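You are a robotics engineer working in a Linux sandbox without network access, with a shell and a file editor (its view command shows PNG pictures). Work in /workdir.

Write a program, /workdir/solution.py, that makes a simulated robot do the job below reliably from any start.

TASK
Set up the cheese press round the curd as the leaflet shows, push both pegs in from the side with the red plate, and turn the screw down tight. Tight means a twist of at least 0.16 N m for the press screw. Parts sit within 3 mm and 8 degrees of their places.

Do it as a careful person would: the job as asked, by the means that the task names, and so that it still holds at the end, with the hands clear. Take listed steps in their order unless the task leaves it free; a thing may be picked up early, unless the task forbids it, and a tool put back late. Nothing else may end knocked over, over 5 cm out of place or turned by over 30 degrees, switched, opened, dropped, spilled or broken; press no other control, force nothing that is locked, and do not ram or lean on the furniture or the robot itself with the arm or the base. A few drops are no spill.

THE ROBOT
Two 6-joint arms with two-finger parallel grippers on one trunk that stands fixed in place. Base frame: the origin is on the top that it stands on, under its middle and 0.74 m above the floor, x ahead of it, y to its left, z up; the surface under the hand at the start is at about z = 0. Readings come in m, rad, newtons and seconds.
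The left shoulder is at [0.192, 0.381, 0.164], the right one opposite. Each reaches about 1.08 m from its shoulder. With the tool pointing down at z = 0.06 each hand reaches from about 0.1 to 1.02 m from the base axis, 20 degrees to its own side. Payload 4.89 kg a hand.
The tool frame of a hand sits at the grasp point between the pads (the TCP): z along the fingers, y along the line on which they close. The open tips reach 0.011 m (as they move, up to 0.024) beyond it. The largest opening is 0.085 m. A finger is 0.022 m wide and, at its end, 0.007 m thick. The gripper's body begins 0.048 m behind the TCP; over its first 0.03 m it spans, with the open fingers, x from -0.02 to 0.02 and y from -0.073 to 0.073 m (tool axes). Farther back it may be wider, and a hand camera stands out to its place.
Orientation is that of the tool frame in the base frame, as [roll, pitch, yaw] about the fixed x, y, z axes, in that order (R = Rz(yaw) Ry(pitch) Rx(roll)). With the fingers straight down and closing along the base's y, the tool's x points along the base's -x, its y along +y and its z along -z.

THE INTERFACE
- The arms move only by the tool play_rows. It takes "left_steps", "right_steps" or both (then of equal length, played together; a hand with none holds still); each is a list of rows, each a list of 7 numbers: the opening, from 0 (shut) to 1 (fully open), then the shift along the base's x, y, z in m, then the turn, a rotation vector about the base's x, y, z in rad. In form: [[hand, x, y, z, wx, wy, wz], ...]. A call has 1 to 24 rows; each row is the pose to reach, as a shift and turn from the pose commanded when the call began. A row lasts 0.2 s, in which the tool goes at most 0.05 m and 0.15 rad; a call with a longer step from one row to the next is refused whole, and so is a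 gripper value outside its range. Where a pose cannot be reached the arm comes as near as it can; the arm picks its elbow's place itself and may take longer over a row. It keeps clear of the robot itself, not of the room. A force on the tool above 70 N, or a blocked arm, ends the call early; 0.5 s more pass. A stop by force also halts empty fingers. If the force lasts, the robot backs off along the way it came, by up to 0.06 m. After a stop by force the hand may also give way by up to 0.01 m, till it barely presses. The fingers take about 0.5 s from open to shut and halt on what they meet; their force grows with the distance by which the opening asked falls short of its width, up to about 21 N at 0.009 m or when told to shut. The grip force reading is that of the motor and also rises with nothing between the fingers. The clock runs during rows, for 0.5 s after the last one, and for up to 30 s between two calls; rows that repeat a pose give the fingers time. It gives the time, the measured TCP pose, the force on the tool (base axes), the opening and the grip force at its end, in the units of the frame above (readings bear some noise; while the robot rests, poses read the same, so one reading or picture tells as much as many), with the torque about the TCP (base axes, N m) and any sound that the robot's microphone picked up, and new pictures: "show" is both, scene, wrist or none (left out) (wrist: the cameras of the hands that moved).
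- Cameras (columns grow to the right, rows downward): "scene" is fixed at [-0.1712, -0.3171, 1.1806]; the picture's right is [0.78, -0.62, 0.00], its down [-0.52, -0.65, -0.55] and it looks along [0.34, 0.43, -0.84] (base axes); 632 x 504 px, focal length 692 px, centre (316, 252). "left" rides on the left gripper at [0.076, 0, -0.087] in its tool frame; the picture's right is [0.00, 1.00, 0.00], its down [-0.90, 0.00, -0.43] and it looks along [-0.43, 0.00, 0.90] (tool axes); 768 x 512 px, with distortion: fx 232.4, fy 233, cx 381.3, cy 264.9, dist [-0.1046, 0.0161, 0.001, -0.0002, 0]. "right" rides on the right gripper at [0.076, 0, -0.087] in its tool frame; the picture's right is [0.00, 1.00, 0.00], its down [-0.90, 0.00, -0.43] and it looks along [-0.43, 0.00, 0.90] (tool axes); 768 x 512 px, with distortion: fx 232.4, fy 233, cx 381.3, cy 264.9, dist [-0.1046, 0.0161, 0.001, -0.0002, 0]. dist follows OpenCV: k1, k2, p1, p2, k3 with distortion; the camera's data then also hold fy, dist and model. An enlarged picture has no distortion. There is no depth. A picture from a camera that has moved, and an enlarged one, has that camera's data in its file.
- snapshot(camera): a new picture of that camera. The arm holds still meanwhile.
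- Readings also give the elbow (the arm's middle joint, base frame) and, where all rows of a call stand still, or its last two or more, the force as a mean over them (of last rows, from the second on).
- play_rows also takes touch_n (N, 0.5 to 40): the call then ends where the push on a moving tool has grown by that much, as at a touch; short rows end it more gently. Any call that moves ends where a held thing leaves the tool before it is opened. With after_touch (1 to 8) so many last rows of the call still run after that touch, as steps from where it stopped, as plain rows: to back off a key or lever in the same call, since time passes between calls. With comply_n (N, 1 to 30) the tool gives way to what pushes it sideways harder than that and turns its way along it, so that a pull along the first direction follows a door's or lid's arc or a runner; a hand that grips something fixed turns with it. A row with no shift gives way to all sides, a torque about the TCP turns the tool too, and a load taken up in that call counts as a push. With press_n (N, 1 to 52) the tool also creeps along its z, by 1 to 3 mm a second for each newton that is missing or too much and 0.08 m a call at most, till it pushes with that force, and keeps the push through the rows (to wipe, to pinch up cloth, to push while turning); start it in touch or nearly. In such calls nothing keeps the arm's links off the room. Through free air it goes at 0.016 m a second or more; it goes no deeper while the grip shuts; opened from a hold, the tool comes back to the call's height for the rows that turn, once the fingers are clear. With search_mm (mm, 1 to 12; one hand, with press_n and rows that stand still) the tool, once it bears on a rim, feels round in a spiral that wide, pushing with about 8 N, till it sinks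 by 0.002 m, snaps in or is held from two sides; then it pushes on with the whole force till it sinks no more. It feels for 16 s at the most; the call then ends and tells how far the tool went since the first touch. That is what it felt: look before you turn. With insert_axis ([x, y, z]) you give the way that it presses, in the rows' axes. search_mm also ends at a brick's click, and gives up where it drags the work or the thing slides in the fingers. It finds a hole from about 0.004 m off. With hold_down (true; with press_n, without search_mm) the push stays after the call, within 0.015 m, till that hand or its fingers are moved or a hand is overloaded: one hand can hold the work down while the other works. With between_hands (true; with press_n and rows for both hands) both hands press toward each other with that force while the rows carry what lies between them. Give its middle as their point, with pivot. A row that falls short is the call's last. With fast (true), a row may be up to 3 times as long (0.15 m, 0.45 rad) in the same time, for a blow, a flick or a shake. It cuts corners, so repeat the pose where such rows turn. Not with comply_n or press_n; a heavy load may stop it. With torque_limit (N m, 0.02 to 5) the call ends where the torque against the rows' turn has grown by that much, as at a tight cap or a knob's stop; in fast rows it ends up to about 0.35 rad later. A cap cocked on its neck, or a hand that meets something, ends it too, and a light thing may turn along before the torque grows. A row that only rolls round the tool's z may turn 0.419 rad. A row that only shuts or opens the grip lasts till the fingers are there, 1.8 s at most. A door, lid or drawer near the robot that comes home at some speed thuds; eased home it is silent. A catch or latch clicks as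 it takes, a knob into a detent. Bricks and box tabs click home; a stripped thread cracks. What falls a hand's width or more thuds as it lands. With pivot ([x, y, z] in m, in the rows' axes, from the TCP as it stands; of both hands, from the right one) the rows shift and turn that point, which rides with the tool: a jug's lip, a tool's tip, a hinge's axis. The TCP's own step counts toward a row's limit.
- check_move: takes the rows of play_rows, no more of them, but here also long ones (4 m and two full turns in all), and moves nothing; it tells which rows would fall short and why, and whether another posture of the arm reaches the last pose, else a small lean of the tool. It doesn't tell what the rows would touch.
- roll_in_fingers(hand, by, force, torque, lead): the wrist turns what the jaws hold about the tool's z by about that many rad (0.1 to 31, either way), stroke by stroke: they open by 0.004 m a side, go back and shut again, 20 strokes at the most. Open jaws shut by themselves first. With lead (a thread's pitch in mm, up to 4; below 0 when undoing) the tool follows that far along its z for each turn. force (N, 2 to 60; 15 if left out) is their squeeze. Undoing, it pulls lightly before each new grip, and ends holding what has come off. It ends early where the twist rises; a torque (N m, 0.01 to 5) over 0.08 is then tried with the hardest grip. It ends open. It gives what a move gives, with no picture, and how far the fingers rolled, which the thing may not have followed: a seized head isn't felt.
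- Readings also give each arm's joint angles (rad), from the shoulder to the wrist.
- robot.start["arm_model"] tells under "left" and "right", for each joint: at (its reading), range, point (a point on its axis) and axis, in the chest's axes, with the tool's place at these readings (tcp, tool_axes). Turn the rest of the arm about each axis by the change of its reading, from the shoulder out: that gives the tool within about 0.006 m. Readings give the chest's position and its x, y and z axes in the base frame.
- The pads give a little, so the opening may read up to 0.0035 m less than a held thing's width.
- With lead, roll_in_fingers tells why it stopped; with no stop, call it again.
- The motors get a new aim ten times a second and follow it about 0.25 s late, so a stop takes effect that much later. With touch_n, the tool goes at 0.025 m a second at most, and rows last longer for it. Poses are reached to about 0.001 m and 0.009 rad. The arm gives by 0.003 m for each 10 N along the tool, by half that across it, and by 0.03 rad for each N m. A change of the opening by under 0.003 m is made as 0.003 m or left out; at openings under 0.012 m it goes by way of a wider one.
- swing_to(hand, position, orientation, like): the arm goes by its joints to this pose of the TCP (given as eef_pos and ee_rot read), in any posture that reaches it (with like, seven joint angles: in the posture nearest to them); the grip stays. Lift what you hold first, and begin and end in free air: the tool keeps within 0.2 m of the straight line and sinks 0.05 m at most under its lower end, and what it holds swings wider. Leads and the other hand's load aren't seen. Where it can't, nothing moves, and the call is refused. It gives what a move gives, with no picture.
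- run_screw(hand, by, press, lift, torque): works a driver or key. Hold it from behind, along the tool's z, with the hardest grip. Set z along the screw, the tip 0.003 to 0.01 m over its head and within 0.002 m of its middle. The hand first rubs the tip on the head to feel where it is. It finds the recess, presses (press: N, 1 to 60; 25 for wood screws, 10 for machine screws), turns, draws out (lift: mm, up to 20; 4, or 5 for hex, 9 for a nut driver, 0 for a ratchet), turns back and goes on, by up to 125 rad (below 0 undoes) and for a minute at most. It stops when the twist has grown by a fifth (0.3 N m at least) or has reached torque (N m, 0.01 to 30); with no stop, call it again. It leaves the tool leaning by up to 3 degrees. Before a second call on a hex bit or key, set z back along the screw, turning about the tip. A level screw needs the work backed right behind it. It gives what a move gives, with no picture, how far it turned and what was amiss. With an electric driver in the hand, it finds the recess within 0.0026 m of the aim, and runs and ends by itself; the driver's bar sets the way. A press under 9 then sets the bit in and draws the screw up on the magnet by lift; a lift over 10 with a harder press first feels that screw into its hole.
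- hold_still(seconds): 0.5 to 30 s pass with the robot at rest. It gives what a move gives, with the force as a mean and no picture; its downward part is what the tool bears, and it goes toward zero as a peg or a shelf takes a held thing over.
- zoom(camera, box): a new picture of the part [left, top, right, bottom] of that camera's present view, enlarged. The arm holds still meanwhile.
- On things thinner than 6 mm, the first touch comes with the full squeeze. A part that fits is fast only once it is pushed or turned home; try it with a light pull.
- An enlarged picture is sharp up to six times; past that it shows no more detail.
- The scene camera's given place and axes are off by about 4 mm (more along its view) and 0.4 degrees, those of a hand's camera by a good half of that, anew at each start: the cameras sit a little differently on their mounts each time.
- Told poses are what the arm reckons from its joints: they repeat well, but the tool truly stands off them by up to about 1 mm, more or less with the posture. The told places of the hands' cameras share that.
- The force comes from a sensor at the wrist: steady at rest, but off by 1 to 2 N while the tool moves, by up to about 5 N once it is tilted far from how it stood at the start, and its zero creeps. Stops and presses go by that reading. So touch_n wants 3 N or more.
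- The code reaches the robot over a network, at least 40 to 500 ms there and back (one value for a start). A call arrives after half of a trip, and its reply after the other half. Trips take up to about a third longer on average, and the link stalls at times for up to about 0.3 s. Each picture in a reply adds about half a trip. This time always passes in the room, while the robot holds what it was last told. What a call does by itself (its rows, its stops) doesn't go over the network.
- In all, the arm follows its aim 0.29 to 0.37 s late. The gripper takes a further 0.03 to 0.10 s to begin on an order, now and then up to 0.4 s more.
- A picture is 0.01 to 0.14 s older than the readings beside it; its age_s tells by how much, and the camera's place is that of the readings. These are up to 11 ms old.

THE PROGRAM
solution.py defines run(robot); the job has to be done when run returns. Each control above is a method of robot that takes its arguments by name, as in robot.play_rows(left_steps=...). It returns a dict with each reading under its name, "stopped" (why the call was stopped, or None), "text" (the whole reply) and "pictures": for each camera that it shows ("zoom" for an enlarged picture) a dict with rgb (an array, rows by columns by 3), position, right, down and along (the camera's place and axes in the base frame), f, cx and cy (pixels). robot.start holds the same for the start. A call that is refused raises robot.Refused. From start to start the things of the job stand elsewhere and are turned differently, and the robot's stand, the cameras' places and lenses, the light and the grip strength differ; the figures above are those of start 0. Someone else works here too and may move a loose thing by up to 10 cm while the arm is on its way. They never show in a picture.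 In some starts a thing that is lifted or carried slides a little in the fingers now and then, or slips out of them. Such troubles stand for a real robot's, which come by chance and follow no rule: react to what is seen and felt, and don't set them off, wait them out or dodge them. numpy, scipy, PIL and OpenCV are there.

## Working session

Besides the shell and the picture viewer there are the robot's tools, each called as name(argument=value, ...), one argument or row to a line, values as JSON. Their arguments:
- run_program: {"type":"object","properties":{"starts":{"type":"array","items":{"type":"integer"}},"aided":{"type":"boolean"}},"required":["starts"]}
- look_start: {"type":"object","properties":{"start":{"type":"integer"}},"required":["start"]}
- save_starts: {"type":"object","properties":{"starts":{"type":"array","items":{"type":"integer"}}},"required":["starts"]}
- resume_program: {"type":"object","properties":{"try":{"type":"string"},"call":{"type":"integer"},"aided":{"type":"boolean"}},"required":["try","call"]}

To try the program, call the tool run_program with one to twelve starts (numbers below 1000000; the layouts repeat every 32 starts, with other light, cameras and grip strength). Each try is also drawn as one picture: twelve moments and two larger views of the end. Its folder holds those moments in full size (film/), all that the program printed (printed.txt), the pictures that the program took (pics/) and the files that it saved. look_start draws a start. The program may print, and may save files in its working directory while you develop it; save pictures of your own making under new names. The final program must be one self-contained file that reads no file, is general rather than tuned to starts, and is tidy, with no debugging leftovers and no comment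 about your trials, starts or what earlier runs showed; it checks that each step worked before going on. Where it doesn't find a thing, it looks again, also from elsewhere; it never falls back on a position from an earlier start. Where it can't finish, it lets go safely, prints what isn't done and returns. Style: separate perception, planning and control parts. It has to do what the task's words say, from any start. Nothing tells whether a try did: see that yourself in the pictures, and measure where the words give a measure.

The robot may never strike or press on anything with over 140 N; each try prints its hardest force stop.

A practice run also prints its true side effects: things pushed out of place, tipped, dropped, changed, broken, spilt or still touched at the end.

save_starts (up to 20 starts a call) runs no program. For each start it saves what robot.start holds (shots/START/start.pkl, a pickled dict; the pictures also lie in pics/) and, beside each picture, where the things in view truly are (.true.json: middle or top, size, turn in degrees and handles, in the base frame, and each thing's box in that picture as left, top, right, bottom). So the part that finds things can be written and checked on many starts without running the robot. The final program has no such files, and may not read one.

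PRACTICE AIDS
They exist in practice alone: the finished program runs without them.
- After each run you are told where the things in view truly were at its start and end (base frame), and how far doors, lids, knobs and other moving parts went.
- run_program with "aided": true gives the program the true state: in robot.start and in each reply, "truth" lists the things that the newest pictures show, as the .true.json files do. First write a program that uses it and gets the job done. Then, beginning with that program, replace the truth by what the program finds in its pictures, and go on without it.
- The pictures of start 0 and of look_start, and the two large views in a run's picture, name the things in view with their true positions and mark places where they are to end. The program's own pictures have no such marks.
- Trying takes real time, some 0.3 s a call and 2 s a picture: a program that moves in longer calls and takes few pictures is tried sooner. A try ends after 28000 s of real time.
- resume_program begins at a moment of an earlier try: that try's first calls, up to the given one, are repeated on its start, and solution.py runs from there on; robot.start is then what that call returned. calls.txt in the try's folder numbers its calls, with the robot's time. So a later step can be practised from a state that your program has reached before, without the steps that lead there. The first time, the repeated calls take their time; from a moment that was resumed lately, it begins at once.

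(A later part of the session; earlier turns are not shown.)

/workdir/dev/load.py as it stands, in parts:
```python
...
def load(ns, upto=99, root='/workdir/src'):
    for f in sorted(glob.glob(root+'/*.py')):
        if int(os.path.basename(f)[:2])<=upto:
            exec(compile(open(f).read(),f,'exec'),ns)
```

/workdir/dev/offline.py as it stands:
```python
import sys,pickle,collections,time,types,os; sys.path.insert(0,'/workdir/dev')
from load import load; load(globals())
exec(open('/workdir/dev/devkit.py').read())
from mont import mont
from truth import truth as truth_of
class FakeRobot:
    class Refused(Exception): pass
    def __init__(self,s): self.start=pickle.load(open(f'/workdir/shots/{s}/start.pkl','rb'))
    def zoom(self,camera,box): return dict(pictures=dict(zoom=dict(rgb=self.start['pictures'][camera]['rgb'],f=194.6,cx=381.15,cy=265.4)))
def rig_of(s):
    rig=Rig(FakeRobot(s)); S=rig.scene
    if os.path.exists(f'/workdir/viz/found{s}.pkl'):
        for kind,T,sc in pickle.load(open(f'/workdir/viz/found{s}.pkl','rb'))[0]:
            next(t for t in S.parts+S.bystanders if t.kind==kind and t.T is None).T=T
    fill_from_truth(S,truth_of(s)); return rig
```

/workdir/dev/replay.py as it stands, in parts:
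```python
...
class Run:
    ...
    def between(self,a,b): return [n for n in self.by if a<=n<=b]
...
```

```bash
cd /workdir; ls runs/035_start6 | grep -v ck0 | head -20; ls runs/035_start6/film; tail -30 runs/035_start6/printed.txt | cut -c1-200
```

```text
calls.txt
film
film.png
log.txt
looks.pkl
pics
printed.txt
solution.py
00_0s.png
01_43s.png
02_76s.png
03_172s.png
04_248s.png
05_345s.png
06_523s.png
07_725s.png
08_994s.png
09_1162s.png
10_1359s.png
11_1508s.png
  File "solution.py", line 2964, in run
    _run(r); log('END')
    ~~~~^^^
  File "solution.py", line 2861, in run
    job.carry_out()
    ~~~~~~~~~~~~~^^
  File "solution.py", line 2769, in carry_out
    self.recover()
    ~~~~~~~~~~~~^^
  File "solution.py", line 2909, in g
    r = f(*a, **k)
  File "solution.py", line 2802, in recover
    look_again(self.rig, self.doubtful.pop())
    ~~~~~~~~~~^^^^^^^^^^^^^^^^^^^^^^^^^^^^^^^
  File "solution.py", line 2909, in g
    r = f(*a, **k)
  File "solution.py", line 2909, in g
    r = f(*a, **k)
  File "solution.py", line 2368, in look_again
    scene.review(views, np.maximum(spot - [0.3, 0.3, 1], scene.LOW), np.minimum(spot + [0.3, 0.3, 1], scene.HIGH))
    ~~~~~~~~~~~~^^^^^^^^^^^^^^^^^^^^^^^^^^^^^^^^^^^^^^^^^^^^^^^^^^^^^^^^^^^^^^^^^^^^^^^^^^^^^^^^^^^^^^^^^^^^^^^^^^
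  File "solution.py", line 1376, in review
    if not colours_agree(part, 0.25) and track(part.kind, part.T, showing(part), self.scenery([part]), MM).support < 0.45:
           ~~~~~~~~~~~~~^^^^^^^^^^^^
  File "solution.py", line 1366, in colours_agree
    return colour_match(thing.kind, thing.T, showing(thing), self.scenery([thing])) > least
           ~~~~~~~~~~~~^^^^^^^^^^^^^^^^^^^^^^^^^^^^^^^^^^^^^^^^^^^^^^^^^^^^^^^^^^^^
  File "solution.py", line 884, in colour_match
    votes = np.concatenate([colour_votes(kind, T, view, scenery)[1] for view in views])
ValueError: need at least one array to concatenate
```

```bash
cd /workdir; grep -a "refit\|held \|==\|relocate" runs/035_start6/log.txt | cut -c1-120 | awk -F'[][ ]' '$2>=56 && $2<=130' | head -70; echo ...;  grep -a "refit\|held \|==\|relocate" runs/035_start6/log.txt | cut -c1-120 | awk -F'[][ ]' '$2>=262 && $2<=350'
```

```text
[56 142s c86]     refit post 0.69 v5 d[-0.5  0.4 -1.8] r47 e[ 2.4 -1.1 -1.3]
[56 142s c87]     refit post 0.68 v5 d[-1.5  0.  -2.1] r54 e[ 1.3 -1.7 -1.9]
[56 142s c87]     refit beam 0.66 v5 d[-1.   0.5 -1.7] r2 e[ 2.  -1.2 -0.1]
[56 142s c89]     refit leaflet 0.68 v5 d[-2.5 -1.8  1.1] r11 
[56 142s c96] == dish dish right cost 1.37 g0.00 w5/23 tilt 19 side 0 at [0.146 0.224 0.011] park -1.0
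[57 186s c105] == dish dish left cost 1.44 g0.00 w5/23 tilt 19 side 0 at [0.146 0.224 0.011] park -1.0
[60 202s c105]     refit dish 0.79 v1 d[-1.3  0.1  1.5] r6 e[-0.2 -0.2  0.3]
[62 204s c106]     refit dish 0.83 v1 d[-0.4 -0.3 -0. ] r2 e[-0.6 -0.5  0.3]
[68 214s c106]     held dish 0.81 d[-0.  -2.2  1.1] r[21.  1. -0.] e[0.  0.3 0.4]
[71 218s c108]     held dish 0.80 d[-0.1 -3.1  5.8] r[44.  0. -6.] e[0.2 0.1 0.7]
[71 218s c108]     refit base 0.71 v2 d[0. 0. 0.] r0 e[-0.2 -0.1 -0.3]
[72 218s c112]     relocate_press True
[75 226s c113]     held dish 0.79 d[-0.1 -3.1  5.7] r[45. -0. -5.] e[ 0.1 -0.1  0.8]
[75 226s c114]     held dish 0.79 d[-0. -0. -0.] r[ 1. -0. -0.] e[ 0.1 -0.1  0.8]
[75 226s c114]     refit base 0.67 v2 d[0. 0. 0.] r0 e[ 0.2 -0.1 -0.7]
[76 226s c116]     relocate_press True
[82 240s c116]     refit dish 0.81 v1 d[-0.5  0.1 -0.1] r2 e[-0.3 -0.9  0.3]
[82 240s c122] == drainer drainer left cost 4.14 g0.86 w76/85 tilt 15 side 0 at [0.25  0.362 0.009] park -1.0
[85 251s c122]     refit drainer 0.92 v1 d[-0.1  0.2 -0. ] r1 e[ 0.8  0.  -0.2]
[87 253s c122]     refit drainer 0.94 v1 d[-0.3 -0.   0. ] r0 e[ 0.6  0.  -0.2]
[93 262s c122]     held drainer 0.93 d[-0.2  0.1  0.2] r[-2.  3. -3.] e[ 0.3  0.  -0.2]
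[96 268s c123]     held drainer 0.90 d[-0.2  0.2  0.3] r[-2.  1. -3.] e[ 0.3 -0.1 -0.5]
[96 268s c123]     refit base 0.91 v2 d[-0.6 -0.4  0.1] r2 e[-0.1 -0.3 -0.6]
[96 268s c123]     refit dish 0.89 v2 d[ 0.9  0.5 -0. ] r0 e[ 0.  -0.7 -0. ]
[99 271s c124]     held drainer 0.88 d[-0.2  0.1  0.2] r[-2. -1. -4.] e[ 0.3  0.2 -0.7]
[99 271s c124]     refit base 0.88 v2 d[-0.3  0.1  0.3] r0 e[-0.4 -0.2 -0.3]
[99 271s c124]     refit dish 0.85 v2 d[ 0.   0.3 -0.3] r0 e[-0.3 -0.4 -0. ]
[105 280s c124]     refit drainer 0.91 v1 d[ 0.1  0.  -0.2] r2 e[ 0.9 -0.1 -0.4]
[105 280s c128] == curd curd left cost 2.28 g0.00 w56/74 tilt 0 side 0 at [0.386 0.435 0.018] park -1.0
[108 290s c128]     refit curd 0.86 v1 d[-0.2 -0.  -0.2] r0 e[ 0.3 -0.2  0.1]
[110 291s c128]     refit curd 0.82 v1 d[ 0.   0.2 -0.1] r0 e[ 0.3 -0.1 -0.1]
[116 301s c128]     held curd 0.77 d[ 0.8 -0.5  0.1] r[-1. -6.  0.] e[-0.1  0.6  0.1]
[120 310s c129]     held curd 0.70 d[ 1.6 -0.5  2.6] r[-2. -1. -6.] e[0.  1.4 1. ]
[120 310s c130]     refit base 0.94 v2 d[ 0.5 -0.3 -0.1] r2 e[ 0.1 -0.5 -0.4]
[120 310s c130]     refit drainer 0.86 v2 d[-0.6 -0.1 -0.1] r0 e[ 0.8 -0.6 -0.4]
[123 313s c131]     held curd 0.72 d[ 1.6 -0.5  2.7] r[ -4. -17.  -3.] e[-0.4  1.6  0.7]
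[123 313s c131]     held curd 0.73 d[-0.1 -0.   0.2] r[ -3. -23.  -2.] e[-0.4  1.6  0.5]
[123 313s c132]     refit base 0.90 v2 d[-0.2  0.2 -0.1] r0 e[-0.  -0.3 -0.4]
[123 313s c132]     refit drainer 0.78 v2 d[ 0. -0.  0.] r0 e[ 0.7 -0.4 -0.5]
[129 324s c132]     refit curd 0.90 v1 d[ 0.4 -1.3 -0.6] r4 e[ 0.4 -0.1  0.1]
...
[264 682s c253]     held post 0.81 d[-0.8 -0.1  0.6] r[ 3. -6. -1.] e[ 0.4  0.1 -0.3]
[267 685s c253]     held post 0.87 d[-0.8 -0.1  0.7] r[ 3. -4.  0.] e[ 0.3 -0.4 -0.6]
[267 685s c254]     refit base 0.95 v2 d[-0.1 -0.4 -0.3] r1 e[-0.4 -0.5 -0.5]
[270 688s c254]     held post 0.83 d[-0.4 -0.2  1.4] r[3. 7. 2.] e[ 0.1 -0.7 -1.5]
[270 688s c254]     refit base 0.95 v2 d[0.4 0.1 0. ] r2 e[-0.  -0.3 -0.5]
[276 699s c254]     refit post 0.92 v1 d[-0.3 -0.4  0.4] r5 e[-0.1 -0.6 -1. ]
[276 699s c254] == post post left cost 0.95 g0.35 w18/36 tilt 20 side -1 at [ 0.141 -0.202  0.094] park -1.0
[279 703s c255]     refit post 0.91 v1 d[-1.7  1.2  1.3] r39 e[-0.4 -0.5 -0.5]
[281 705s c255]     refit post 0.90 v1 d[ 0.4 -0.1  0.1] r2 e[ 0.1 -0.6 -0.4]
[287 714s c255]     held post 0.91 d[-0.2  0.8  0.1] r[-4. -2.  3.] e[-0.8 -0.9  0.2]
[291 723s c255]     held post 0.92 d[-0.2  0.7  0.3] r[-3.  1.  6.] e[ 0.6 -0.3 -0.4]
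[291 723s c255]     refit base 0.89 v2 d[ 0.1  0.2 -0. ] r2 e[ 0.1 -0.2 -0.5]
[294 725s c255]     held post 0.91 d[-0.1  0.7  0.3] r[-3.  0.  6.] e[ 0.5 -0.2 -0. ]
[294 725s c256]     refit base 0.88 v2 d[-0.  -0.   0.2] r0 e[ 0.1 -0.2 -0.2]
[300 736s c256]     refit post 0.93 v1 d[-0.   0.2 -0.2] r5 e[ 0.3 -0.1 -0.5]
[300 736s c256] == beam beam left cost 0.55 g0.00 w36/54 tilt 0 side 0 at [0.143 0.009 0.015] park -1.0
[303 742s c256]     refit beam 0.88 v1 d[0.3 0.2 0.2] r3 e[ 0.  -0.3  0.1]
[305 744s c256]     refit beam 0.89 v1 d[-0.1 -0.1 -0.1] r0 e[-0.1 -0.5  0. ]
[311 753s c256]     held beam 0.92 d[-0.  -0.   0.2] r[-1. -5. -1.] e[ 0.4 -0.7  0.4]
[312 753s c257]   STOP play_rows stopped in row 5 (left hand): the held thing left the tool; the commanded pose is now t
[323 776s c258]     refit base 0.59 v4 d[0. 0. 0.] r0 e[ 0.1 -0.2 -0.2]
[323 776s c265]     relocate_press True
[323 776s c268] == beam beam left cost 0.44 g0.00 w36/54 tilt 0 side 0 at [0.138 0.001 0.018] park -1.0
[328 801s c268]     refit beam 0.87 v1 d[ 0.4  3.2 -2.5] r10 e[-0.   0.   0.5]
[330 803s c268]     refit beam 0.88 v1 d[-0.  -0.  -0.3] r5 e[-0.1  0.   0.2]
[332 804s c268]     refit beam 0.90 v1 d[-0.1  0.  -0.1] r2 e[-0.2  0.   0. ]
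[338 814s c268]     held beam 0.92 d[-0.1 -0.1  0.2] r[1. 1. 6.] e[0.6 0.3 0.8]
[341 818s c269]     held beam 0.93 d[-0.1 -0.1  0.1] r[1. 2. 6.] e[-0.3 -0.5  0.6]
[341 818s c269]     refit base 0.97 v2 d[ 1.4 -0.  -0.9] r6 e[-0.2 -4.2  2.3]
[344 820s c269]     held beam 0.93 d[-0.1 -0.1  0. ] r[-0. -2.  6.] e[ 0.  -0.   0.2]
[344 820s c269]     refit base 0.95 v2 d[ 0.3 -0.  -1.8] r1 e[ 0.1 -4.2  0.5]
```

View /workdir/runs/035_start6/film.png

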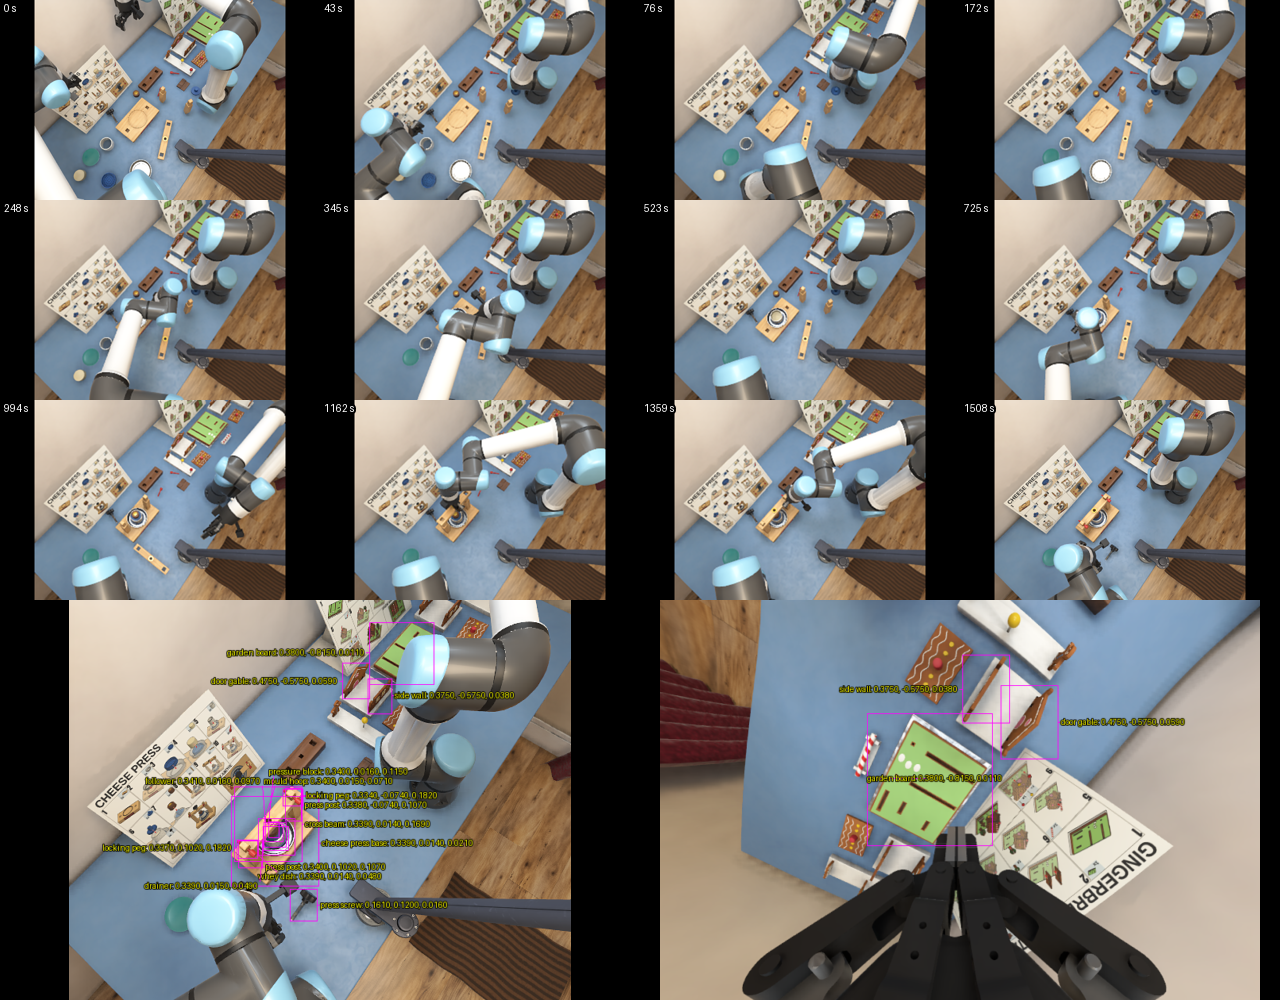

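```bash
cd /workdir; sed -n 455,462p runs/035_start6/calls.txt | cut -c1-400; cat > /tmp/a.py <<'E'
exec(open('/workdir/dev/replay.py').read())
R=Run('035_start6')
print(R.between(450,475))
for n in R.between(450,472):
    l=R.by[n]; print(n,l['arm'],np.round(l['state']['left_joint angles'],2),np.round(l['state']['left_eef_pos'],3),np.round(l['state']['left_elbow'],3), l['edge'])
print([c[-9:] for c in R.cks])
for n in (460,):
    try:
        ck=pickle.load(open(f'{R.dir}/ck{n:04d}.pkl','rb')); s=ck['state']; print(np.round(s['left_joint angles'],2),np.round(s['left_eef_pos'],3),np.round(s['left_elbow'],3))
    except Exception as e: print(e)
E
python /tmp/a.py; cat src/22_robot_shapes.py; grep -a -i "side eff\|touch\|force" runs/035_start6/printed.txt | head
```

```text
455 969.6 s play_rows
456 969.7 s zoom
457 972.3 s play_rows
458 972.5 s zoom
459 977.1 s play_rows
460 979.2 s play_rows
461 982.2 s play_rows
462 987.9 s play_rows
[456, 458, 465, 468, 470, 472, 475]
456 left [-0.07 -0.47  0.    2.1   1.16  1.34  1.75] [0.252 0.244 0.264] [-0.133  0.4    0.542] 0.5700000000000001
458 left [ 0.4  -0.81  0.    2.17  1.37  1.45  1.65] [0.161 0.202 0.3  ] [-0.227  0.533  0.457] 0.5700000000000001
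465 right [-1.   -0.14  0.    1.71  1.56  1.57 -0.  ] [0.406 0.709 0.342] [0.033 0.365 0.585] 0.5700000000000001
468 right [-1.   -0.14  0.    1.71  1.56  1.57 -0.  ] [0.406 0.709 0.342] [0.033 0.365 0.585] 0.5700000000000001
470 right [-1.   -0.14  0.    1.71  1.56  1.57 -0.  ] [0.406 0.709 0.342] [0.033 0.365 0.585] 0.5700000000000001
472 right [-1.   -0.14  0.    1.71  1.56  1.57 -0.  ] [0.405 0.709 0.342] [0.033 0.365 0.585] 0.5700000000000001
['k0056.pkl', 'k0057.pkl', 'k0082.pkl', 'k0105.pkl', 'k0129.pkl', 'k0143.pkl', 'k0144.pkl', 'k0169.pkl', 'k0192.pkl', 'k0194.pkl', 'k0195.pkl', 'k0221.pkl', 'k0224.pkl', 'k0249.pkl', 'k0251.pkl', 'k0252.pkl', 'k0276.pkl', 'k0300.pkl', 'k0313.pkl', 'k0460.pkl', 'k0634.pkl', 'k0648.pkl', 'k0686.pkl', 'k0715.pkl', 'k0723.pkl']
[ 1.54 -0.43  0.    1.78  1.29  1.96  2.06] [0.025 0.128 0.404] [0.048 0.597 0.55 ]
# ======================================================================================
# The robot's own shape
# ======================================================================================

FULL_GAP = 0.0853
CAMERA_MOUNT = frame((0.0756, 0, -0.087), (-0.4307, 0, 0.9025), Y)
TOOL_DOWN = frame((0, 0, 0), -Z, -X)

# The robot may stop an arm that comes nearer than this to its own shoulder and column, or to the other arm.
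OWN_BERTH, OTHER_BERTH, LEAST_BERTH = 0.028, 0.034, 0.008


def finger_reach(gap):
    """How far the finger tips stand beyond the tool's origin at an opening."""
    return 0.011 - 0.044 + np.sqrt(0.0575 ** 2 - (0.037 - (FULL_GAP - gap) / 2) ** 2)


def bar(a, b, width, thickness):
    """A link of the gripper, between two points (y, z) of the tool frame."""
    a, b = np.array([0, *a]), np.array([0, *b])
    half = np.array([width, thickness, thickness]) / 2
    return Block(-half, half + np.linalg.norm(b - a) * Z, radius=0.45 * thickness, place=frame(a, b - a, X))


def finger_pads(gap):
    y, tip = gap / 2, finger_reach(gap)
    return [Block((-0.011, y, tip - 0.038), (0.011, y + 0.0073, tip), place=turn(Z, a)) for a in (0, np.pi)]


@lru_cache(None)
def gripper_body(gap_mm):
    """The gripper in the tool frame, for an opening in whole millimetres."""
    gap = gap_mm * MM
    y, tip, shut = gap / 2, finger_reach(gap), 1 - gap / FULL_GAP
    solids = finger_pads(gap)
    elbow = (0.063 - 0.012 * shut ** 1.5, -0.088 + 0.024 * shut)
    for a in (0, np.pi):
        solids.append(Block((-0.008, y + 0.007, tip - 0.045), (0.008, y + 0.0138, tip - 0.0065), place=turn(Z, a)))
    for s in (-1, 1):
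        inner, outer = (s * (y + 0.0075), tip - 0.043), (s * (y + 0.026), tip - 0.051)
        solids += [bar(inner, (s * 0.013, -0.078), 0.036, 0.012), bar(inner, outer, 0.026, 0.012),
                   bar(outer, (s * elbow[0], elbow[1]), 0.027, 0.013)]
    solids += [Block((-0.017, -0.022, -0.075), (0.017, 0.022, -0.049)),
               Block((-0.02, -0.05, -0.095), (0.02, 0.05, -0.066), radius=0.012)]
    return Body(solids)


def spheres_in(block):
    """Spheres (x, y, z, radius) that fill a block."""
    radius = block.half.min()
    ticks = [np.linspace(lo + radius, hi - radius, int(np.ceil((hi - lo - 2 * radius) / (1.9 * radius) - 0.01)) + 1)
             for lo, hi in zip(block.low, block.high)]
    centres = apply(block.place, list(itertools.product(*ticks)))
    return np.column_stack([centres, np.full(len(centres), radius)])


@lru_cache(None)
def hand_spheres(gap_mm):
    """Rows of (x, y, z, radius, margin) that stand for the gripper and its camera."""
    solids = gripper_body(gap_mm).solids
    corners = np.vstack([pad.corners() for pad in solids[:2]])
    groups = [(np.column_stack([corners, np.zeros(len(corners))]), MM),
              (np.vstack([spheres_in(s) for s in solids[:4]]), 1.2 * MM),
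              (np.vstack([spheres_in(s) for s in solids[4:]]), 3 * MM),
              (np.array([[0, 0, -0.105, 0.04], [0, 0, -0.135, 0.043], [-0.042, 0, -0.105, 0.022],
                         [0.05, 0, -0.11, 0.02], [0.082, -0.01, -0.099, 0.024], [0.082, 0.01, -0.099, 0.024]]), 8 * MM)]
    return np.vstack([np.column_stack([rows, np.full(len(rows), margin)]) for rows, margin in groups])


def arm_capsules(kinematics, q):
    """The arm's links as (start, end, radius), from the shoulder to the wrist, for rows of joint angles."""
    c = kinematics.chain(q)
    side, link, elbow, wrist, knuckle = (c[k] for k in ("side", "link", "elbow", "wrist", "knuckle"))
    base, tool_z = kinematics.base + 0 * side, c["tool"][:, :3, 2]
    offset = kinematics.shoulder_offset * side
    return [(base + 0.05 * side, base + 0.158 * side, 0.062), (base + offset, elbow + offset, 0.052),
            (elbow + 0.02 * side, elbow + 0.155 * side, 0.06), (elbow, wrist, 0.042),
            (wrist - 0.015 * side, wrist + 0.11 * side, 0.042), (knuckle - 0.11 * link, knuckle, 0.042),
            (knuckle - 0.02 * tool_z, knuckle + 0.085 * tool_z, 0.042)]


def stand_capsules(bases):
    """What of the robot never moves: the arms' columns and the camera pole between them."""
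    found = [((0, 0, 0), (0, 0, 0.03), 0.05), ((-0.08, 0, 0.075), (0.025, 0, 0.075), 0.035),
             ((-0.01, 0, 0.08), (-0.2, 0, 0.9), 0.025)]
    for base in bases:
        found += [(base * [1, 1, 0], base * [1, 1, 0.1], 0.078), (base * [1, 1, 0.38], base + 0.015 * Z, 0.062, OWN_BERTH)]
    return [Capsule(*c) for c in found]


class Capsule:
    """A round-ended rod in the base frame; it screens and collides like a body, and arms give it a berth."""

    def __init__(self, start, end, thickness, berth=LEAST_BERTH):
        self.start, self.span = np.ravel(start).astype(float), np.ravel(end) - np.ravel(start)
        self.thickness, self.berth = thickness, berth
        self.middle = self.start + self.span / 2
        self.radius = np.linalg.norm(self.span) / 2 + thickness

    def depth(self, points, within=None):
        p = points - self.start
        p = p - np.clip(p @ self.span / (self.span @ self.span), 0, 1)[..., None] * self.span
        return np.sqrt(np.einsum("...i,...i", p, p)) - self.thickness
```

```bash
cd /workdir; cat src/34_finder.py
```

```text
# ======================================================================================
# Perception: finding things on the table
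# ======================================================================================

Sighting = namedtuple("Sighting", "kind T score support", defaults=(0.0, 0.0))

# A sighting with a score over SURE needs no second thought; one under DOUBTFUL is not believed.
SURE, DOUBTFUL = 0.75, 0.5


def silhouette(view, sighting, grow=2):
    """A mask of the pixels that a thing covers, grown a little."""
    mask = np.zeros(view.size[::-1], np.float32)
    for solid in BODIES[sighting.kind].solids:
        pixels = view.project(apply(sighting.T, solid.hull))
        pixels = np.round(pixels[pixels[:, 0] > -1e4]).astype(np.int32)
        if solid.colour and len(pixels):
            cv2.fillConvexPoly(mask, cv2.convexHull(pixels), 1)
    return cv2.dilate(mask, np.ones((2 * grow + 1, 2 * grow + 1)))


def unexplained(view, known):
    """A mask of the pixels that show neither the robot nor a known thing in its own colours."""
    mask = view.unscreened.copy()
    for sighting in known:
        covered = silhouette(view, sighting) > 0
        colours = {solid.colour for solid in BODIES[sighting.kind].solids if solid.colour}
        mask[covered] *= 0 if "paper" in colours else 1 - np.max([likeness(view.tints[covered], c) for c in colours], 0)
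    return mask


class Layers:
    """Level slices of the space over a part of the table, coloured as the unmasked parts of views show them."""

    def __init__(self, views, masks, low, high, cell=3 * MM):
        self.views, self.masks, self.low, self.cell = views, masks, np.asarray(low, float), cell
        self.shape = tuple(np.round((high - self.low) / cell).astype(int))
        self.forget()

    def forget(self):
        """Drops the coloured slices made so far, which take much memory."""
        self.pictures, self.sheets = {None: self.masks}, {}

    def summed(self, pictures, z):
        """One picture for each view, laid on the level z and added up."""
        cells = np.array([[0, self.cell, self.low[0]], [self.cell, 0, self.low[1]], [0, 0, z], [0, 0, 1]])
        return sum(cv2.warpPerspective(picture, view.lens @ inverse(view.pose)[:3] @ cells, self.shape[::-1],
                                       flags=cv2.INTER_LINEAR | cv2.WARP_INVERSE_MAP)
                   for view, picture in zip(self.views, pictures))

    def sheet(self, colour, level):
        """For each cell of a level: the share of the views that show this colour there (None: their number)."""
        if colour not in self.pictures:
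            self.pictures[colour] = [mask * likeness(view.tints, colour) for view, mask in zip(self.views, self.masks)]
        if (colour, level) not in self.sheets:
            total = self.summed(self.pictures[colour], level * self.cell)
            self.sheets[colour, level] = (total / (self.sheet(None, level) + 0.2) if colour else total).astype(np.float16)
        return self.sheets[colour, level]

    @cached_property
    def table(self):
        """A mask of the cells well within the table: the floor beyond its edges has the colour of the kit's wood."""
        bare = np.argwhere(ndimage.binary_opening(self.sheet("table", 0) > 0.5, np.ones((4, 4))))
        mask = np.zeros(self.shape, np.uint8)
        if len(bare):
            cv2.fillConvexPoly(mask, cv2.convexHull(bare[:, ::-1].astype(np.int32)), 1)
        return ndimage.binary_erosion(mask, iterations=round(0.015 / self.cell), border_value=1)

    def match(self, template, cells, yaw):
        """How well a template fits with its middle over each of the cells."""
        points, colours, weights = template
        steps = np.round(apply(turn(Z, yaw), points) / self.cell).astype(int)
        score = np.zeros(len(cells[0]), np.float32)
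        for (i, j, level), colour, weight in zip(steps, colours, weights):
            flat = (cells[0] + i) * self.shape[1] + cells[1] + j
            score += np.float32(weight) * self.sheet(colour, level).take(flat, mode="clip")
        return score


def template_of(kind, rest):
    """Points that should show the thing's colours (weights over 0) and points beside it that should not."""
    points, normals, colours = (a[skin_of(kind)[2].astype(bool)] for a in skin_of(kind))
    reach = np.clip(BODIES[kind].radius / 8, 6 * MM, 0.02)
    points, normals = apply(rest, points), normals @ rest[:3, :3].T
    inside, beside = points - MM * normals, points + reach * unit(normals * [1, 1, 0])
    clear = cKDTree(points[:, :2]).query(beside[:, :2])[0] > 0.7 * reach
    groups = [(inside, np.flatnonzero(normals[:, 2] > -0.45), 1.0), (beside, np.flatnonzero(clear), -0.7)]
    rng = np.random.default_rng(0)
    groups = [(p, rng.permutation(chosen)[:60], weight) for p, chosen, weight in groups]
    return (np.vstack([p[chosen] for p, chosen, _ in groups]), np.concatenate([colours[chosen] for _, chosen, _ in groups]),
            np.concatenate([np.full(len(chosen), weight / max(len(chosen), 1)) for _, chosen, weight in groups]))


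def candidates(layers, kind, rest, count):
    """Rough sightings: the poses of this way of resting that go best with the colours."""
    body, template = BODIES[kind], template_of(kind, rest)
    points, colours, weights = template
    k = np.argmin(np.hypot(points[:, 0], points[:, 1]) + (weights < 0) + (colours != Counter(colours).most_common(1)[0][0]))
    spread_by = int(np.hypot(*points[k, :2]) / layers.cell) + 1
    likely = ndimage.maximum_filter(layers.sheet(colours[k], round(points[k, 2] / layers.cell)) > 0.4, 2 * spread_by + 3)
    stride = max(1, int(body.radius / 0.06))
    cells = tuple(stride * c for c in np.nonzero((likely & layers.table)[::stride, ::stride]))
    if not len(cells[0]):
        return []
    upright = abs(rest[2, 2]) > 0.99
    span = 2 * np.pi / (FOLDS.get(kind, np.inf) if upright else 1)
    width = np.hypot(points[:, 0], points[:, 1]).max()
    yaws = np.linspace(0, span, max(1, int(span * width / (2.2 * stride * layers.cell))), endpoint=False)
    scores = np.array([layers.match(template, cells, yaw) for yaw in yaws])
    places = np.column_stack(cells) * layers.cell + layers.low
    found = []
    while len(found) < count and scores.max() > 0.3:
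        a, c = np.unravel_index(np.argmax(scores), scores.shape)
        found.append(Sighting(kind, shift(*places[c], 0) @ turn(Z, yaws[a]) @ rest, scores[a, c]))
        alike = np.abs(wrap(yaws - yaws[a])) < (4 if upright and kind != "rest" else 2.2)
        scores[np.ix_(alike, np.linalg.norm(places - places[c], axis=1) < 0.7 * width + 0.01)] = 0
    return found


def resting_guess(kind, T, spread=0.01, give=1.0):
    """A guess that a thing is about here and rests as it does now; `give` loosens its height and lean."""
    if not leans(kind, T):
        T = levelled(kind, T)
    if abs(lowest_point(kind, T)) < 3 * MM:
        T = shift(-lowest_point(kind, T) * Z) @ T
    body, axis = BODIES[kind], T[:3, 2]
    middle = apply(T, body.middle)
    if abs(axis[2]) > 0.9:
        spin = 1e-4 if kind not in FOLDS and kind != "screw" else 0.2
        lean = 1e-5 if kind == "base" else 0.004 * give
        return Guess(body, T, [spread, spread, 0.7 * MM * give, lean, lean, spin], shift(*middle[:2], lowest_point(kind, T)))
    roll = 0.3 if kind == "screw" else 0.004 * give
    return Guess(body, T, [0.7 * MM * give, spread, spread, 0.2, 0.008 * give, roll], frame(middle, axis, Z))


def nearest_views(views, kind, T, scenery, count=5):
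    """The views that show a thing best."""
    points = apply(T, skin_of(kind)[0][::len(skin_of(kind)[0]) // 12])

    def merit(view):
        pixels = view.project(points)
        shown = view.shows(pixels, 5) & (np.linalg.norm(points - view.eye, axis=1) < 0.8)
        shown[shown] = view.unscreened[tuple(pixels[shown].astype(int).T[::-1])] > 0
        shown[shown] = ~hidden(points[shown], view.eye, scenery)
        return shown.mean() ** 2 * view.lens[0, 0] / np.linalg.norm(view.eye - points.mean(0)) * (shown.mean() > 0.3)

    merits = np.array([merit(view) for view in views])
    return [views[i] for i in np.argsort(-merits)[:count] if merits[i] > 0]


def judge(kind, guess, views, scenery, spans):
    """Fits a guess to the views; the score tells how well the thing's edges and colours then agree."""
    if not views:
        return Sighting(kind, guess.T)
    fit_edges([guess], views, scenery, spans)
    return Sighting(kind, guess.T, guess.support * colour_match(kind, guess.T, views, scenery) ** 0.5, guess.support)


def settle(kind, T, views, scenery, spread=0.01, give=1.0):
    """Fits a resting thing to the views, from a pose that is off by about `spread`."""
    spans = (7 * MM, 3 * MM, 1.5 * MM) if spread > 5 * MM else (2 * spread + MM, 2 * MM, MM)
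    return judge(kind, resting_guess(kind, T, spread, give), views, scenery, spans)


def best_of(sightings):
    return max(sightings, key=lambda sighting: sighting.score)


def unless_bettered(sighting, others, margin=0.02):
    """A sighting, or the best of the others if that is clearly better."""
    return best_of([sighting] + [other for other in others if other.score > sighting.score + margin])


def track(kind, T, views, scenery, spread, give=1.0):
    """Fits a resting thing that most likely is still where it was."""
    stayed = judge(kind, resting_guess(kind, T, spread, give), views, scenery, (1.5 * MM, MM))
    return unless_bettered(stayed, [settle(kind, T, views, scenery, spread, give)])


def fit_held(kind, T, tool, gap, views, scenery):
    """Fits a part that was held at the pose T; it may since have slid or swung between the fingers."""
    pads = tool @ shift(0, 0, 0.01)
    doubt = np.array([2 * MM, 0.5 * MM, MM, 0.008, 0.04, 0.02])
    squeeze = tool @ np.diag([1, max(gap / CURD_WIDTH, 0.8) if kind == "curd" else 1, 1, 1]) @ inverse(tool)

    def fit(start, loose=1.0, spans=(4 * MM, 2 * MM, MM)):
        sighting = judge(kind, Guess(BODIES[kind], squeeze @ start, loose * doubt, pads), views, scenery, spans)
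        P = inverse(squeeze) @ sighting.T
        return sighting._replace(T=frame(P[:3, 3], P[:3, 2], P[:3, 0]))

    best = fit(T)
    if kind == "screw":
        best = best_of([best] + [fit(T @ tipped(degrees, Z)) for degrees in (15, 30, 45)])
    if best.score < SURE:
        slides = [shift(MM * np.array(v)) for v in ((0, 0, 0), (0, 0, 6), (0, 0, 13), (7, 0, 0), (-7, 0, 0))]
        swings = [turn(Y, angle) for angle in (0.07, -0.07, 0.16, -0.16, 0.3, -0.3)]
        other = best_of(fit(pads @ slip @ inverse(pads) @ T, 3.0, (7 * MM, 3 * MM)) for slip in slides + swings)
        best = unless_bettered(best, [fit(other.T)], 0.05)
    return best


def polish(sighting, views, scenery):
    """The best fit among a sighting and the poses that look much like it, propped-up ones included."""
    kind, best = sighting.kind, sighting
    views = nearest_views(views, kind, sighting.T, scenery)
    turns = {"post": (90, 45, 135) if sighting.T[2, 2] > 0.9 else (90,), "screw": (20, 40)}.get(kind, ())
    for degrees in turns:
        T = sighting.T @ tipped(degrees, Z)
        best = best_of([best, settle(kind, T, views, scenery)])
    propped = settle(kind, best.T, views, scenery, give=12)
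    if propped.score > best.score + 0.06 and lowest_point(kind, propped.T) > -3 * MM:
        best = propped
    return best


def red_plate_seen(T, views, scenery):
    """In how many views the base's red plate shows where this pose has it; a part of it counts in proportion."""
    plate = apply(T, list(itertools.product(np.linspace(-0.035, 0.035, 8), [-0.0686], [0.011, 0.018, 0.025])))
    red = 0.0
    for view in views:
        pixels = view.project(plate)
        shown = view.shows(pixels) & (unit(plate - view.eye) @ T[:3, 1] > 0.1)
        shown[shown] = ~hidden(plate[shown], view.eye, scenery + view.screens)
        columns, rows = np.round(pixels[shown]).astype(int).T
        red += likeness(view.tints[rows, columns], "red").sum() / len(plate)
    return red


def overlap(a, b):
    """How much two sighted things would stand in each other, from 0 to 1."""
    def share(p, q):
        points = apply(inverse(q.T) @ p.T, skin_of(p.kind)[0] - MM * skin_of(p.kind)[1])
        return np.mean(BODIES[q.kind].depth(points, MM) < 0)

    return max(share(a, b), share(b, a))


def find_things(views, wanted, known, low, high, least, propped=False):
    """Looks for things of the wanted kinds within a rectangle, flat on the table or else propped up on the known ones."""
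    missing, found, fitted = Counter(wanted), [], []
    layers = Layers(views, [unexplained(view, known) for view in views], low, high)
    scenery = [(BODIES[sighting.kind], sighting.T) for sighting in known]
    for kind, count in missing.items():
        rough = [sighting for rest in (perches_of(kind) if propped else rests_of(kind))
                 for sighting in candidates(layers, kind, rest, count + 1)]
        rough = (s for s in sorted(rough, key=lambda s: -s.score) if not any(overlap(s, other) > 0.3 for other in known))
        for _, T, *_ in itertools.islice(rough, 16):
            fitted.append(settle(kind, T, nearest_views(views, kind, T, scenery, 4), scenery, give=30 if propped else 1))
        layers.forget()
    for sighting in sorted(fitted, key=lambda sighting: -sighting.score):
        if missing[sighting.kind] and sighting.score > least - 0.2 and all(overlap(sighting, o) < 0.1 for o in known + found):
            sighting = polish(sighting, views, scenery + [(BODIES[other.kind], other.T) for other in found])
            if sighting.score > least:
                found.append(sighting)
                missing[sighting.kind] -= 1
    return found


def map_table(views, known, low, high, cell):
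    """Where the table ends on the left, and over each cell the height of whatever unknown thing stands there."""
    masks = [view.unscreened * np.maximum(likeness(view.tints, "table"),
                                          1 - np.max([silhouette(view, sighting, 3) for sighting in known], 0)) for view in views]
    layers = Layers(views, masks, low, high, cell)
    seen, bare = layers.sheet(None, 0) > 0.9, layers.sheet("table", 0) > 0.5
    edge = np.flatnonzero(bare.sum(0) > 0.3 * seen.sum(0) + 10).max()
    heights = np.zeros(layers.shape)
    for level in range(1, int(0.28 / cell)):
        count, table = layers.sheet(None, level).astype(float), layers.sheet("table", level)
        filled = table * (count + 0.2) < np.maximum(0.5, 0.12 * count)
        if level == 1:
            standing = ndimage.binary_opening(filled & (count > 1.5), np.ones((2, 2)))
            standing[:, edge - 2:] = standing[:int((-0.05 - low[0]) / cell)] = False
            near = ndimage.binary_dilation(standing, iterations=2)
        standing &= filled
        heights[standing | (near & filled & (count > 2.5) & (level * cell < 0.09))] = (level + 0.5) * cell
    return low[1] + edge * cell, heights + 0.005 * (heights > 0)
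```

```bash
cd /workdir; cat src/30_camera.py
```

```text
# ======================================================================================
# Perception: pictures, and fitting the models' edges to them
# ======================================================================================


# Ranges of warmth, greenness and brightness, as logarithms relative to the table's colour.
COLOURS = {"table": ((-0.14, 0.17), (-0.05, 0.05), (-1.0, 0.6)), "blue": ((-2, -0.14), (-0.12, 0.06), (-3, 1)),
           "green": ((-2, 0.1), (0.12, 1), (-2, 1)), "red": ((0.3, 3), (-1, -0.13), (-2, 1)),
           "wood": ((0.42, 1.3), (0.005, 0.17), (-1.0, 1)), "brass": ((0.35, 3), (0.0, 0.5), (-1.4, 1)),
           "brown": ((0.48, 1.4), (-0.12, -0.005), (-1.6, 0.1)), "cream": ((0.36, 0.72), (0.0, 0.09), (-0.6, 1)),
           "white": ((0.17, 0.5), (-0.04, 0.03), (-0.9, 1)), "paper": ((0.2, 0.7), (-0.04, 0.07), (-0.3, 1)),
           "steel": ((0.15, 0.62), (-0.045, 0.035), (-2, 1)), "black": ((-0.1, 0.58), (-0.08, 0.05), (-3, -0.55))}
COLOUR_SOFTNESS = (0.1, 0.025, 0.2)


def tints_of(rgb):
    r, g, b = np.moveaxis(np.log(np.asarray(rgb, np.float32) + 10), -1, 0)
    return np.stack([r - b, g - (r + b) / 2, (r + g + b) / 3], -1)


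def likeness(tints, colour):
    """How well tints go with a colour, from 0 to 1."""
    (low, high), soft = np.float32(COLOURS[colour]).T, np.float32(COLOUR_SOFTNESS)
    a, b, c = np.moveaxis(np.clip(np.minimum(tints - low, high - tints) / soft + 0.5, 0, 1), -1, 0)
    return a * b * c


class Camera:
    """A hand's camera: its lens, how it truly sits on its mount, and the tint in which it shows the table."""

    def __init__(self, picture):
        self.size = np.array(picture["rgb"].shape[1::-1])
        self.lens = np.array([[picture["f"], 0, picture["cx"]], [0, picture.get("fy", picture["f"]), picture["cy"]], [0, 0, 1]])
        self.distortion = np.array(picture.get("dist", np.zeros(5)), float)
        self.correction = np.eye(4)
        self.doubt = np.array([2.5 * MM] * 3 + [0.004] * 3)
        self.samples = []
        self.learn_table(picture["rgb"])

    def box_round(self, points):
        """The part of the plain picture to enlarge: round points in the mount's frame, or else all that is clear of the fingers."""
        low, high = self.size * [0.125, 0], self.size * [0.875, 0.75]
        if points is not None:
            points = np.maximum(apply(inverse(self.correction), points), [-np.inf, -np.inf, 0.01])
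            pixels = cv2.projectPoints(points, np.zeros(3), np.zeros(3), self.lens, self.distortion)[0][:, 0]
            low, high = np.clip([pixels.min(0), pixels.max(0)], 0, self.size)
        half = self.size * np.clip(((high - low) / self.size).max(), 1 / 6, 1) / 2
        middle = np.clip((low + high) / 2, half, self.size - half)
        return [int(round(v)) for v in (*(middle - half), *(middle + half))]

    def learn_table(self, rgb):
        tints = tints_of(rgb[::6, ::6]).reshape(-1, 3)
        self.samples.append(tints[(tints[:, 0] < -0.1) & (tints[:, 2] > 4.2)])

    def table_tint(self, tints):
        """The table's tint in one picture, whose exposure is its own."""
        table = np.median(np.vstack(self.samples), 0)
        tints = tints[::4, ::4].reshape(-1, 3)
        alike = (np.abs(tints - table) < (0.08, 0.03, 0.8)).all(1)
        return np.float32([*table[:2], np.percentile(tints[alike, 2], 60) if alike.mean() > 0.03 else table[2]])


class View:
    """One undistorted picture with its camera, the tools' poses and the robot's shapes at that moment."""

    def __init__(self, picture, camera, told, tools, screens):
        self.rgb = np.ascontiguousarray(picture["rgb"], np.uint8)
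        self.camera, self.told, self.tools, self.screens = camera, told, tools, screens
        self.lens = np.array([[picture["f"], 0, picture["cx"] - 0.5], [0, picture["f"], picture["cy"] - 0.5], [0, 0, 1]])
        self.size = np.array(self.rgb.shape[1::-1])

    @property
    def pose(self):
        return self.told @ self.camera.correction

    @property
    def eye(self):
        return self.pose[:3, 3]

    @cached_property
    def tints(self):
        tints = tints_of(cv2.GaussianBlur(self.rgb, (0, 0), 0.8))
        return tints - self.camera.table_tint(tints)

    @cached_property
    def unscreened(self):
        """A mask of the pixels that show no part of the robot."""
        columns, rows = np.meshgrid(*[np.arange(3.5, n, 8) for n in self.size])
        rays = unit(np.stack([columns, rows, 1 + 0 * rows], -1).reshape(-1, 3) @ (self.pose[:3, :3] @ np.linalg.inv(self.lens)).T)
        far = np.minimum(self.eye[2] / np.maximum(-rays[:, 2], 1e-3), 0.85)[:, None]
        robot = hidden(self.eye + far * rays, self.eye, self.screens) | hidden(self.eye + 0.16 * rays, self.eye, self.screens)
        robot = cv2.dilate(robot.reshape(rows.shape).astype(np.float32), np.ones((3, 3)))
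        return 1 - cv2.resize(robot, tuple(self.size), interpolation=cv2.INTER_LINEAR).round()

    def project(self, points):
        """Pixel positions of points; far outside the picture for those behind the camera."""
        p = apply(inverse(self.pose), points) @ self.lens.T
        return np.where(p[..., 2:] > 0.01, p[..., :2] / np.maximum(p[..., 2:], 0.01), -1e4)

    def shows(self, pixels, border=2):
        return np.all((pixels >= border) & (pixels <= self.size - 1 - border), -1)

    def colours_at(self, pixels, blur):
        """Colours at rows of pixel positions, in the picture smoothed by `blur` pixels."""
        low = np.maximum(pixels.min((0, 1)) - 3 * blur - 2, 0).astype(int)
        high = (pixels.max((0, 1)) + 3 * blur + 3).astype(int)
        part = cv2.GaussianBlur(self.rgb[low[1]:high[1], low[0]:high[0]].astype(np.float32), (0, 0), blur)
        return cv2.remap(part, (pixels - low).astype(np.float32), None, cv2.INTER_LINEAR, borderMode=cv2.BORDER_REPLICATE)


class Guess:
    """A body's pose, in the base frame or in the frame of the tool that carries it.

    `doubt` holds the spreads of its shift and turn along the axes of `pivot`."""

    def __init__(self, body, T, doubt, pivot=None, carrier=None):
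        self.body, self.T, self.carrier = body, T, carrier
        self.doubt = np.asarray(doubt, float)
        self.pivot = shift(apply(T, body.middle)) if pivot is None else pivot
        self.moved = np.zeros(6)
        self.support, self.seen = 0.0, 0.0

    def carried(self, view, T):
        return view.tools[self.carrier] @ T if self.carrier else T

    def move(self, step):
        self.T = self.pivot @ shift(step[:3]) @ turn(step[3:]) @ inverse(self.pivot) @ self.T
        self.pivot = self.pivot @ shift(step[:3])
        self.moved += step


Probes = namedtuple("Probes", "point slope weight scale offsets strength")


def probe_edges(view, body, T, screens, span):
    """Look for edges in the picture, up to `span` to each side of the body's visible outline."""
    outline = body.outline(apply(inverse(T), view.eye))
    point, tangent, normal = apply(T, outline.point), outline.tangent @ T[:3, :3].T, outline.normal @ T[:3, :3].T
    keep = view.shows(view.project(point), 4)
    keep[keep] = ~hidden(point[keep] + 0.3 * MM * normal[keep], view.eye, [(body, T)] + screens)
    if keep.sum() < 4:
        return None
    point, tangent, weight = point[keep], tangent[keep], outline.weight[keep]
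    pixel = view.project(point)
    motion = np.stack([(view.project(point + 1e-5 * axis) - pixel) / 1e-5 for axis in np.eye(3)], -1)
    along = np.einsum("nij,nj->ni", motion, tangent)
    across = unit(along)[:, ::-1] * [1, -1]
    slope = np.einsum("ni,nij->nj", across, motion)
    scale = np.linalg.norm(slope, axis=1)
    weight = weight * np.clip(np.linalg.norm(along, axis=1) / scale, 0, 1)

    reach = max(span * np.median(scale), 4.0)
    stride = max(reach / 24, 0.5)
    ticks = np.arange(-int(reach / stride) - 2, int(reach / stride) + 3) * stride
    rung = unit(along) * max(stride, min(0.4 * MM * np.median(scale), 2.5))
    ladders = np.vstack([(pixel + k * rung)[:, None] + ticks[:, None] * across[:, None] for k in (-1, 0, 1)])
    profile = np.log(view.colours_at(ladders, max(stride, 0.7)).reshape(3, len(pixel), -1, 3).mean(0) + 25)
    change = (profile[:, 2:] - profile[:, :-2]) / (2 * stride) * max(stride, 1.0)
    bright = change.mean(-1)
    contrast = np.sqrt(bright ** 2 + 3 * np.sum((change - bright[..., None]) ** 2, -1))
    before, here, after = contrast[:, :-2], contrast[:, 1:-1], contrast[:, 2:]
    peaks = np.where((here > before) & (here >= after), here, 0)
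    best = np.argsort(-peaks, axis=1)[:, :6]
    before, here, after, peaks = (np.take_along_axis(a, best, 1) for a in (before, here, after, peaks))
    offsets = ticks[2:-2][best] + stride * np.clip(0.5 * (after - before) / (2 * here - before - after + 1e-9), -1, 1)
    strength = peaks ** 2 / (peaks ** 2 + 0.025 ** 2) * np.sqrt(peaks / (peaks.max(1, keepdims=True) + 1e-9))
    return Probes(point, slope, weight, scale * outline.roughness[keep], offsets, strength)


def twist_slopes(probes, pivot):
    """How each probe's edge moves in the picture with a shift and turn along the pivot's axes."""
    lever = np.cross(probes.point - pivot[:3, 3], probes.slope)
    return np.hstack([probes.slope @ pivot[:3, :3], lever @ pivot[:3, :3]])


def fit_edges(guesses, views, scenery=(), spans=(6 * MM, 2.5 * MM, MM), cameras=()):
    """Move the guesses (and correct the given cameras) till their edges meet those in the views.

    Each guess is left with `support`, the share of its outline that was found."""
    doubt = np.concatenate([g.doubt for g in guesses] + [c.doubt for c in cameras])
    corrected = np.zeros(6 * len(cameras))
    for span in spans:
        found, rows, owner = [], [], []
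        for view, (i, guess) in itertools.product(views, enumerate(guesses)):
            screens = [(g.body, g.carried(view, g.T)) for g in guesses if g is not guess] + list(scenery) + view.screens
            probes = probe_edges(view, guess.body, guess.carried(view, guess.T), screens, span)
            if probes is not None:
                row = np.zeros((len(probes.point), len(doubt)))
                row[:, 6 * i:6 * i + 6] = twist_slopes(probes, guess.carried(view, guess.pivot))
                if view.camera in cameras:
                    column = 6 * (len(guesses) + cameras.index(view.camera))
                    row[:, column:column + 6] = -twist_slopes(probes, view.pose)
                found.append(probes)
                rows.append(row)
                owner += [i] * len(row)
        if not found:
            for guess in guesses:
                guess.support = guess.seen = 0.0
            return guesses
        probes, slopes, owner = join(found), np.vstack(rows), np.array(owner)
        moved = np.concatenate([g.moved for g in guesses] + [corrected])
        noise = np.hypot(0.4 * MM * probes.scale, 1.0)
        step = np.zeros(len(doubt))
        for width in np.geomspace(0.6 * span, 0.15 * span, 14):
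            sigma = np.maximum(width * probes.scale, 0.9)
            share = probes.strength * np.exp(-0.5 * ((probes.offsets - (slopes @ step)[:, None]) / sigma[:, None]) ** 2)
            total = share.sum(1)
            target = np.sum(share * probes.offsets, 1) / (total + 1e-12)
            weight = probes.weight * total / (total + 0.15) / (noise ** 2 + sigma ** 2)
            step = np.linalg.solve((slopes.T * weight) @ slopes + np.diag(doubt ** -2),
                                   slopes.T @ (weight * target) - moved * doubt ** -2)
        miss = np.abs(probes.offsets - (slopes @ step)[:, None]) / np.maximum(0.5 * MM * probes.scale, 1.2)[:, None]
        met = np.max(np.minimum(1.5 * probes.strength, 1) * np.exp(-0.5 * miss ** 4), 1)
        for i, guess in enumerate(guesses):
            guess.move(step[6 * i:6 * i + 6])
            weight = probes.weight[owner == i]
            guess.seen = weight.sum()
            guess.support = float(weight @ met[owner == i] / (guess.seen + 5))
        corrected += step[6 * len(guesses):]
        for camera, change in zip(cameras, step[6 * len(guesses):].reshape(-1, 6)):
            camera.correction = camera.correction @ shift(change[:3]) @ turn(change[3:])
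    return guesses


def colour_votes(kind, T, view, scenery):
    """For the points of a thing's surface that a view should show: their colours, and how well the view agrees."""
    points, normals, colours = skin_of(kind)
    points, normals = apply(T, points), normals @ T[:3, :3].T
    pixels = view.project(points)
    shown = view.shows(pixels) & (np.sum(normals * unit(view.eye - points), 1) > 0.25) & colours.astype(bool)
    shown[shown] = ~hidden(points[shown] + MM * normals[shown], view.eye, [(BODIES[kind], T)] + scenery + view.screens)
    columns, rows = np.round(pixels[shown]).astype(int).T
    tints, colours = view.tints[rows, columns], colours[shown]
    votes = np.zeros(len(colours))
    for colour in set(colours):
        votes[colours == colour] = likeness(tints[colours == colour], colour)
    return colours, votes


def colour_match(kind, T, views, scenery):
    """The share of a thing's surface that has the right colour in the views."""
    votes = np.concatenate([colour_votes(kind, T, view, scenery)[1] for view in views])
    return votes.sum() / (len(votes) + 2)
```

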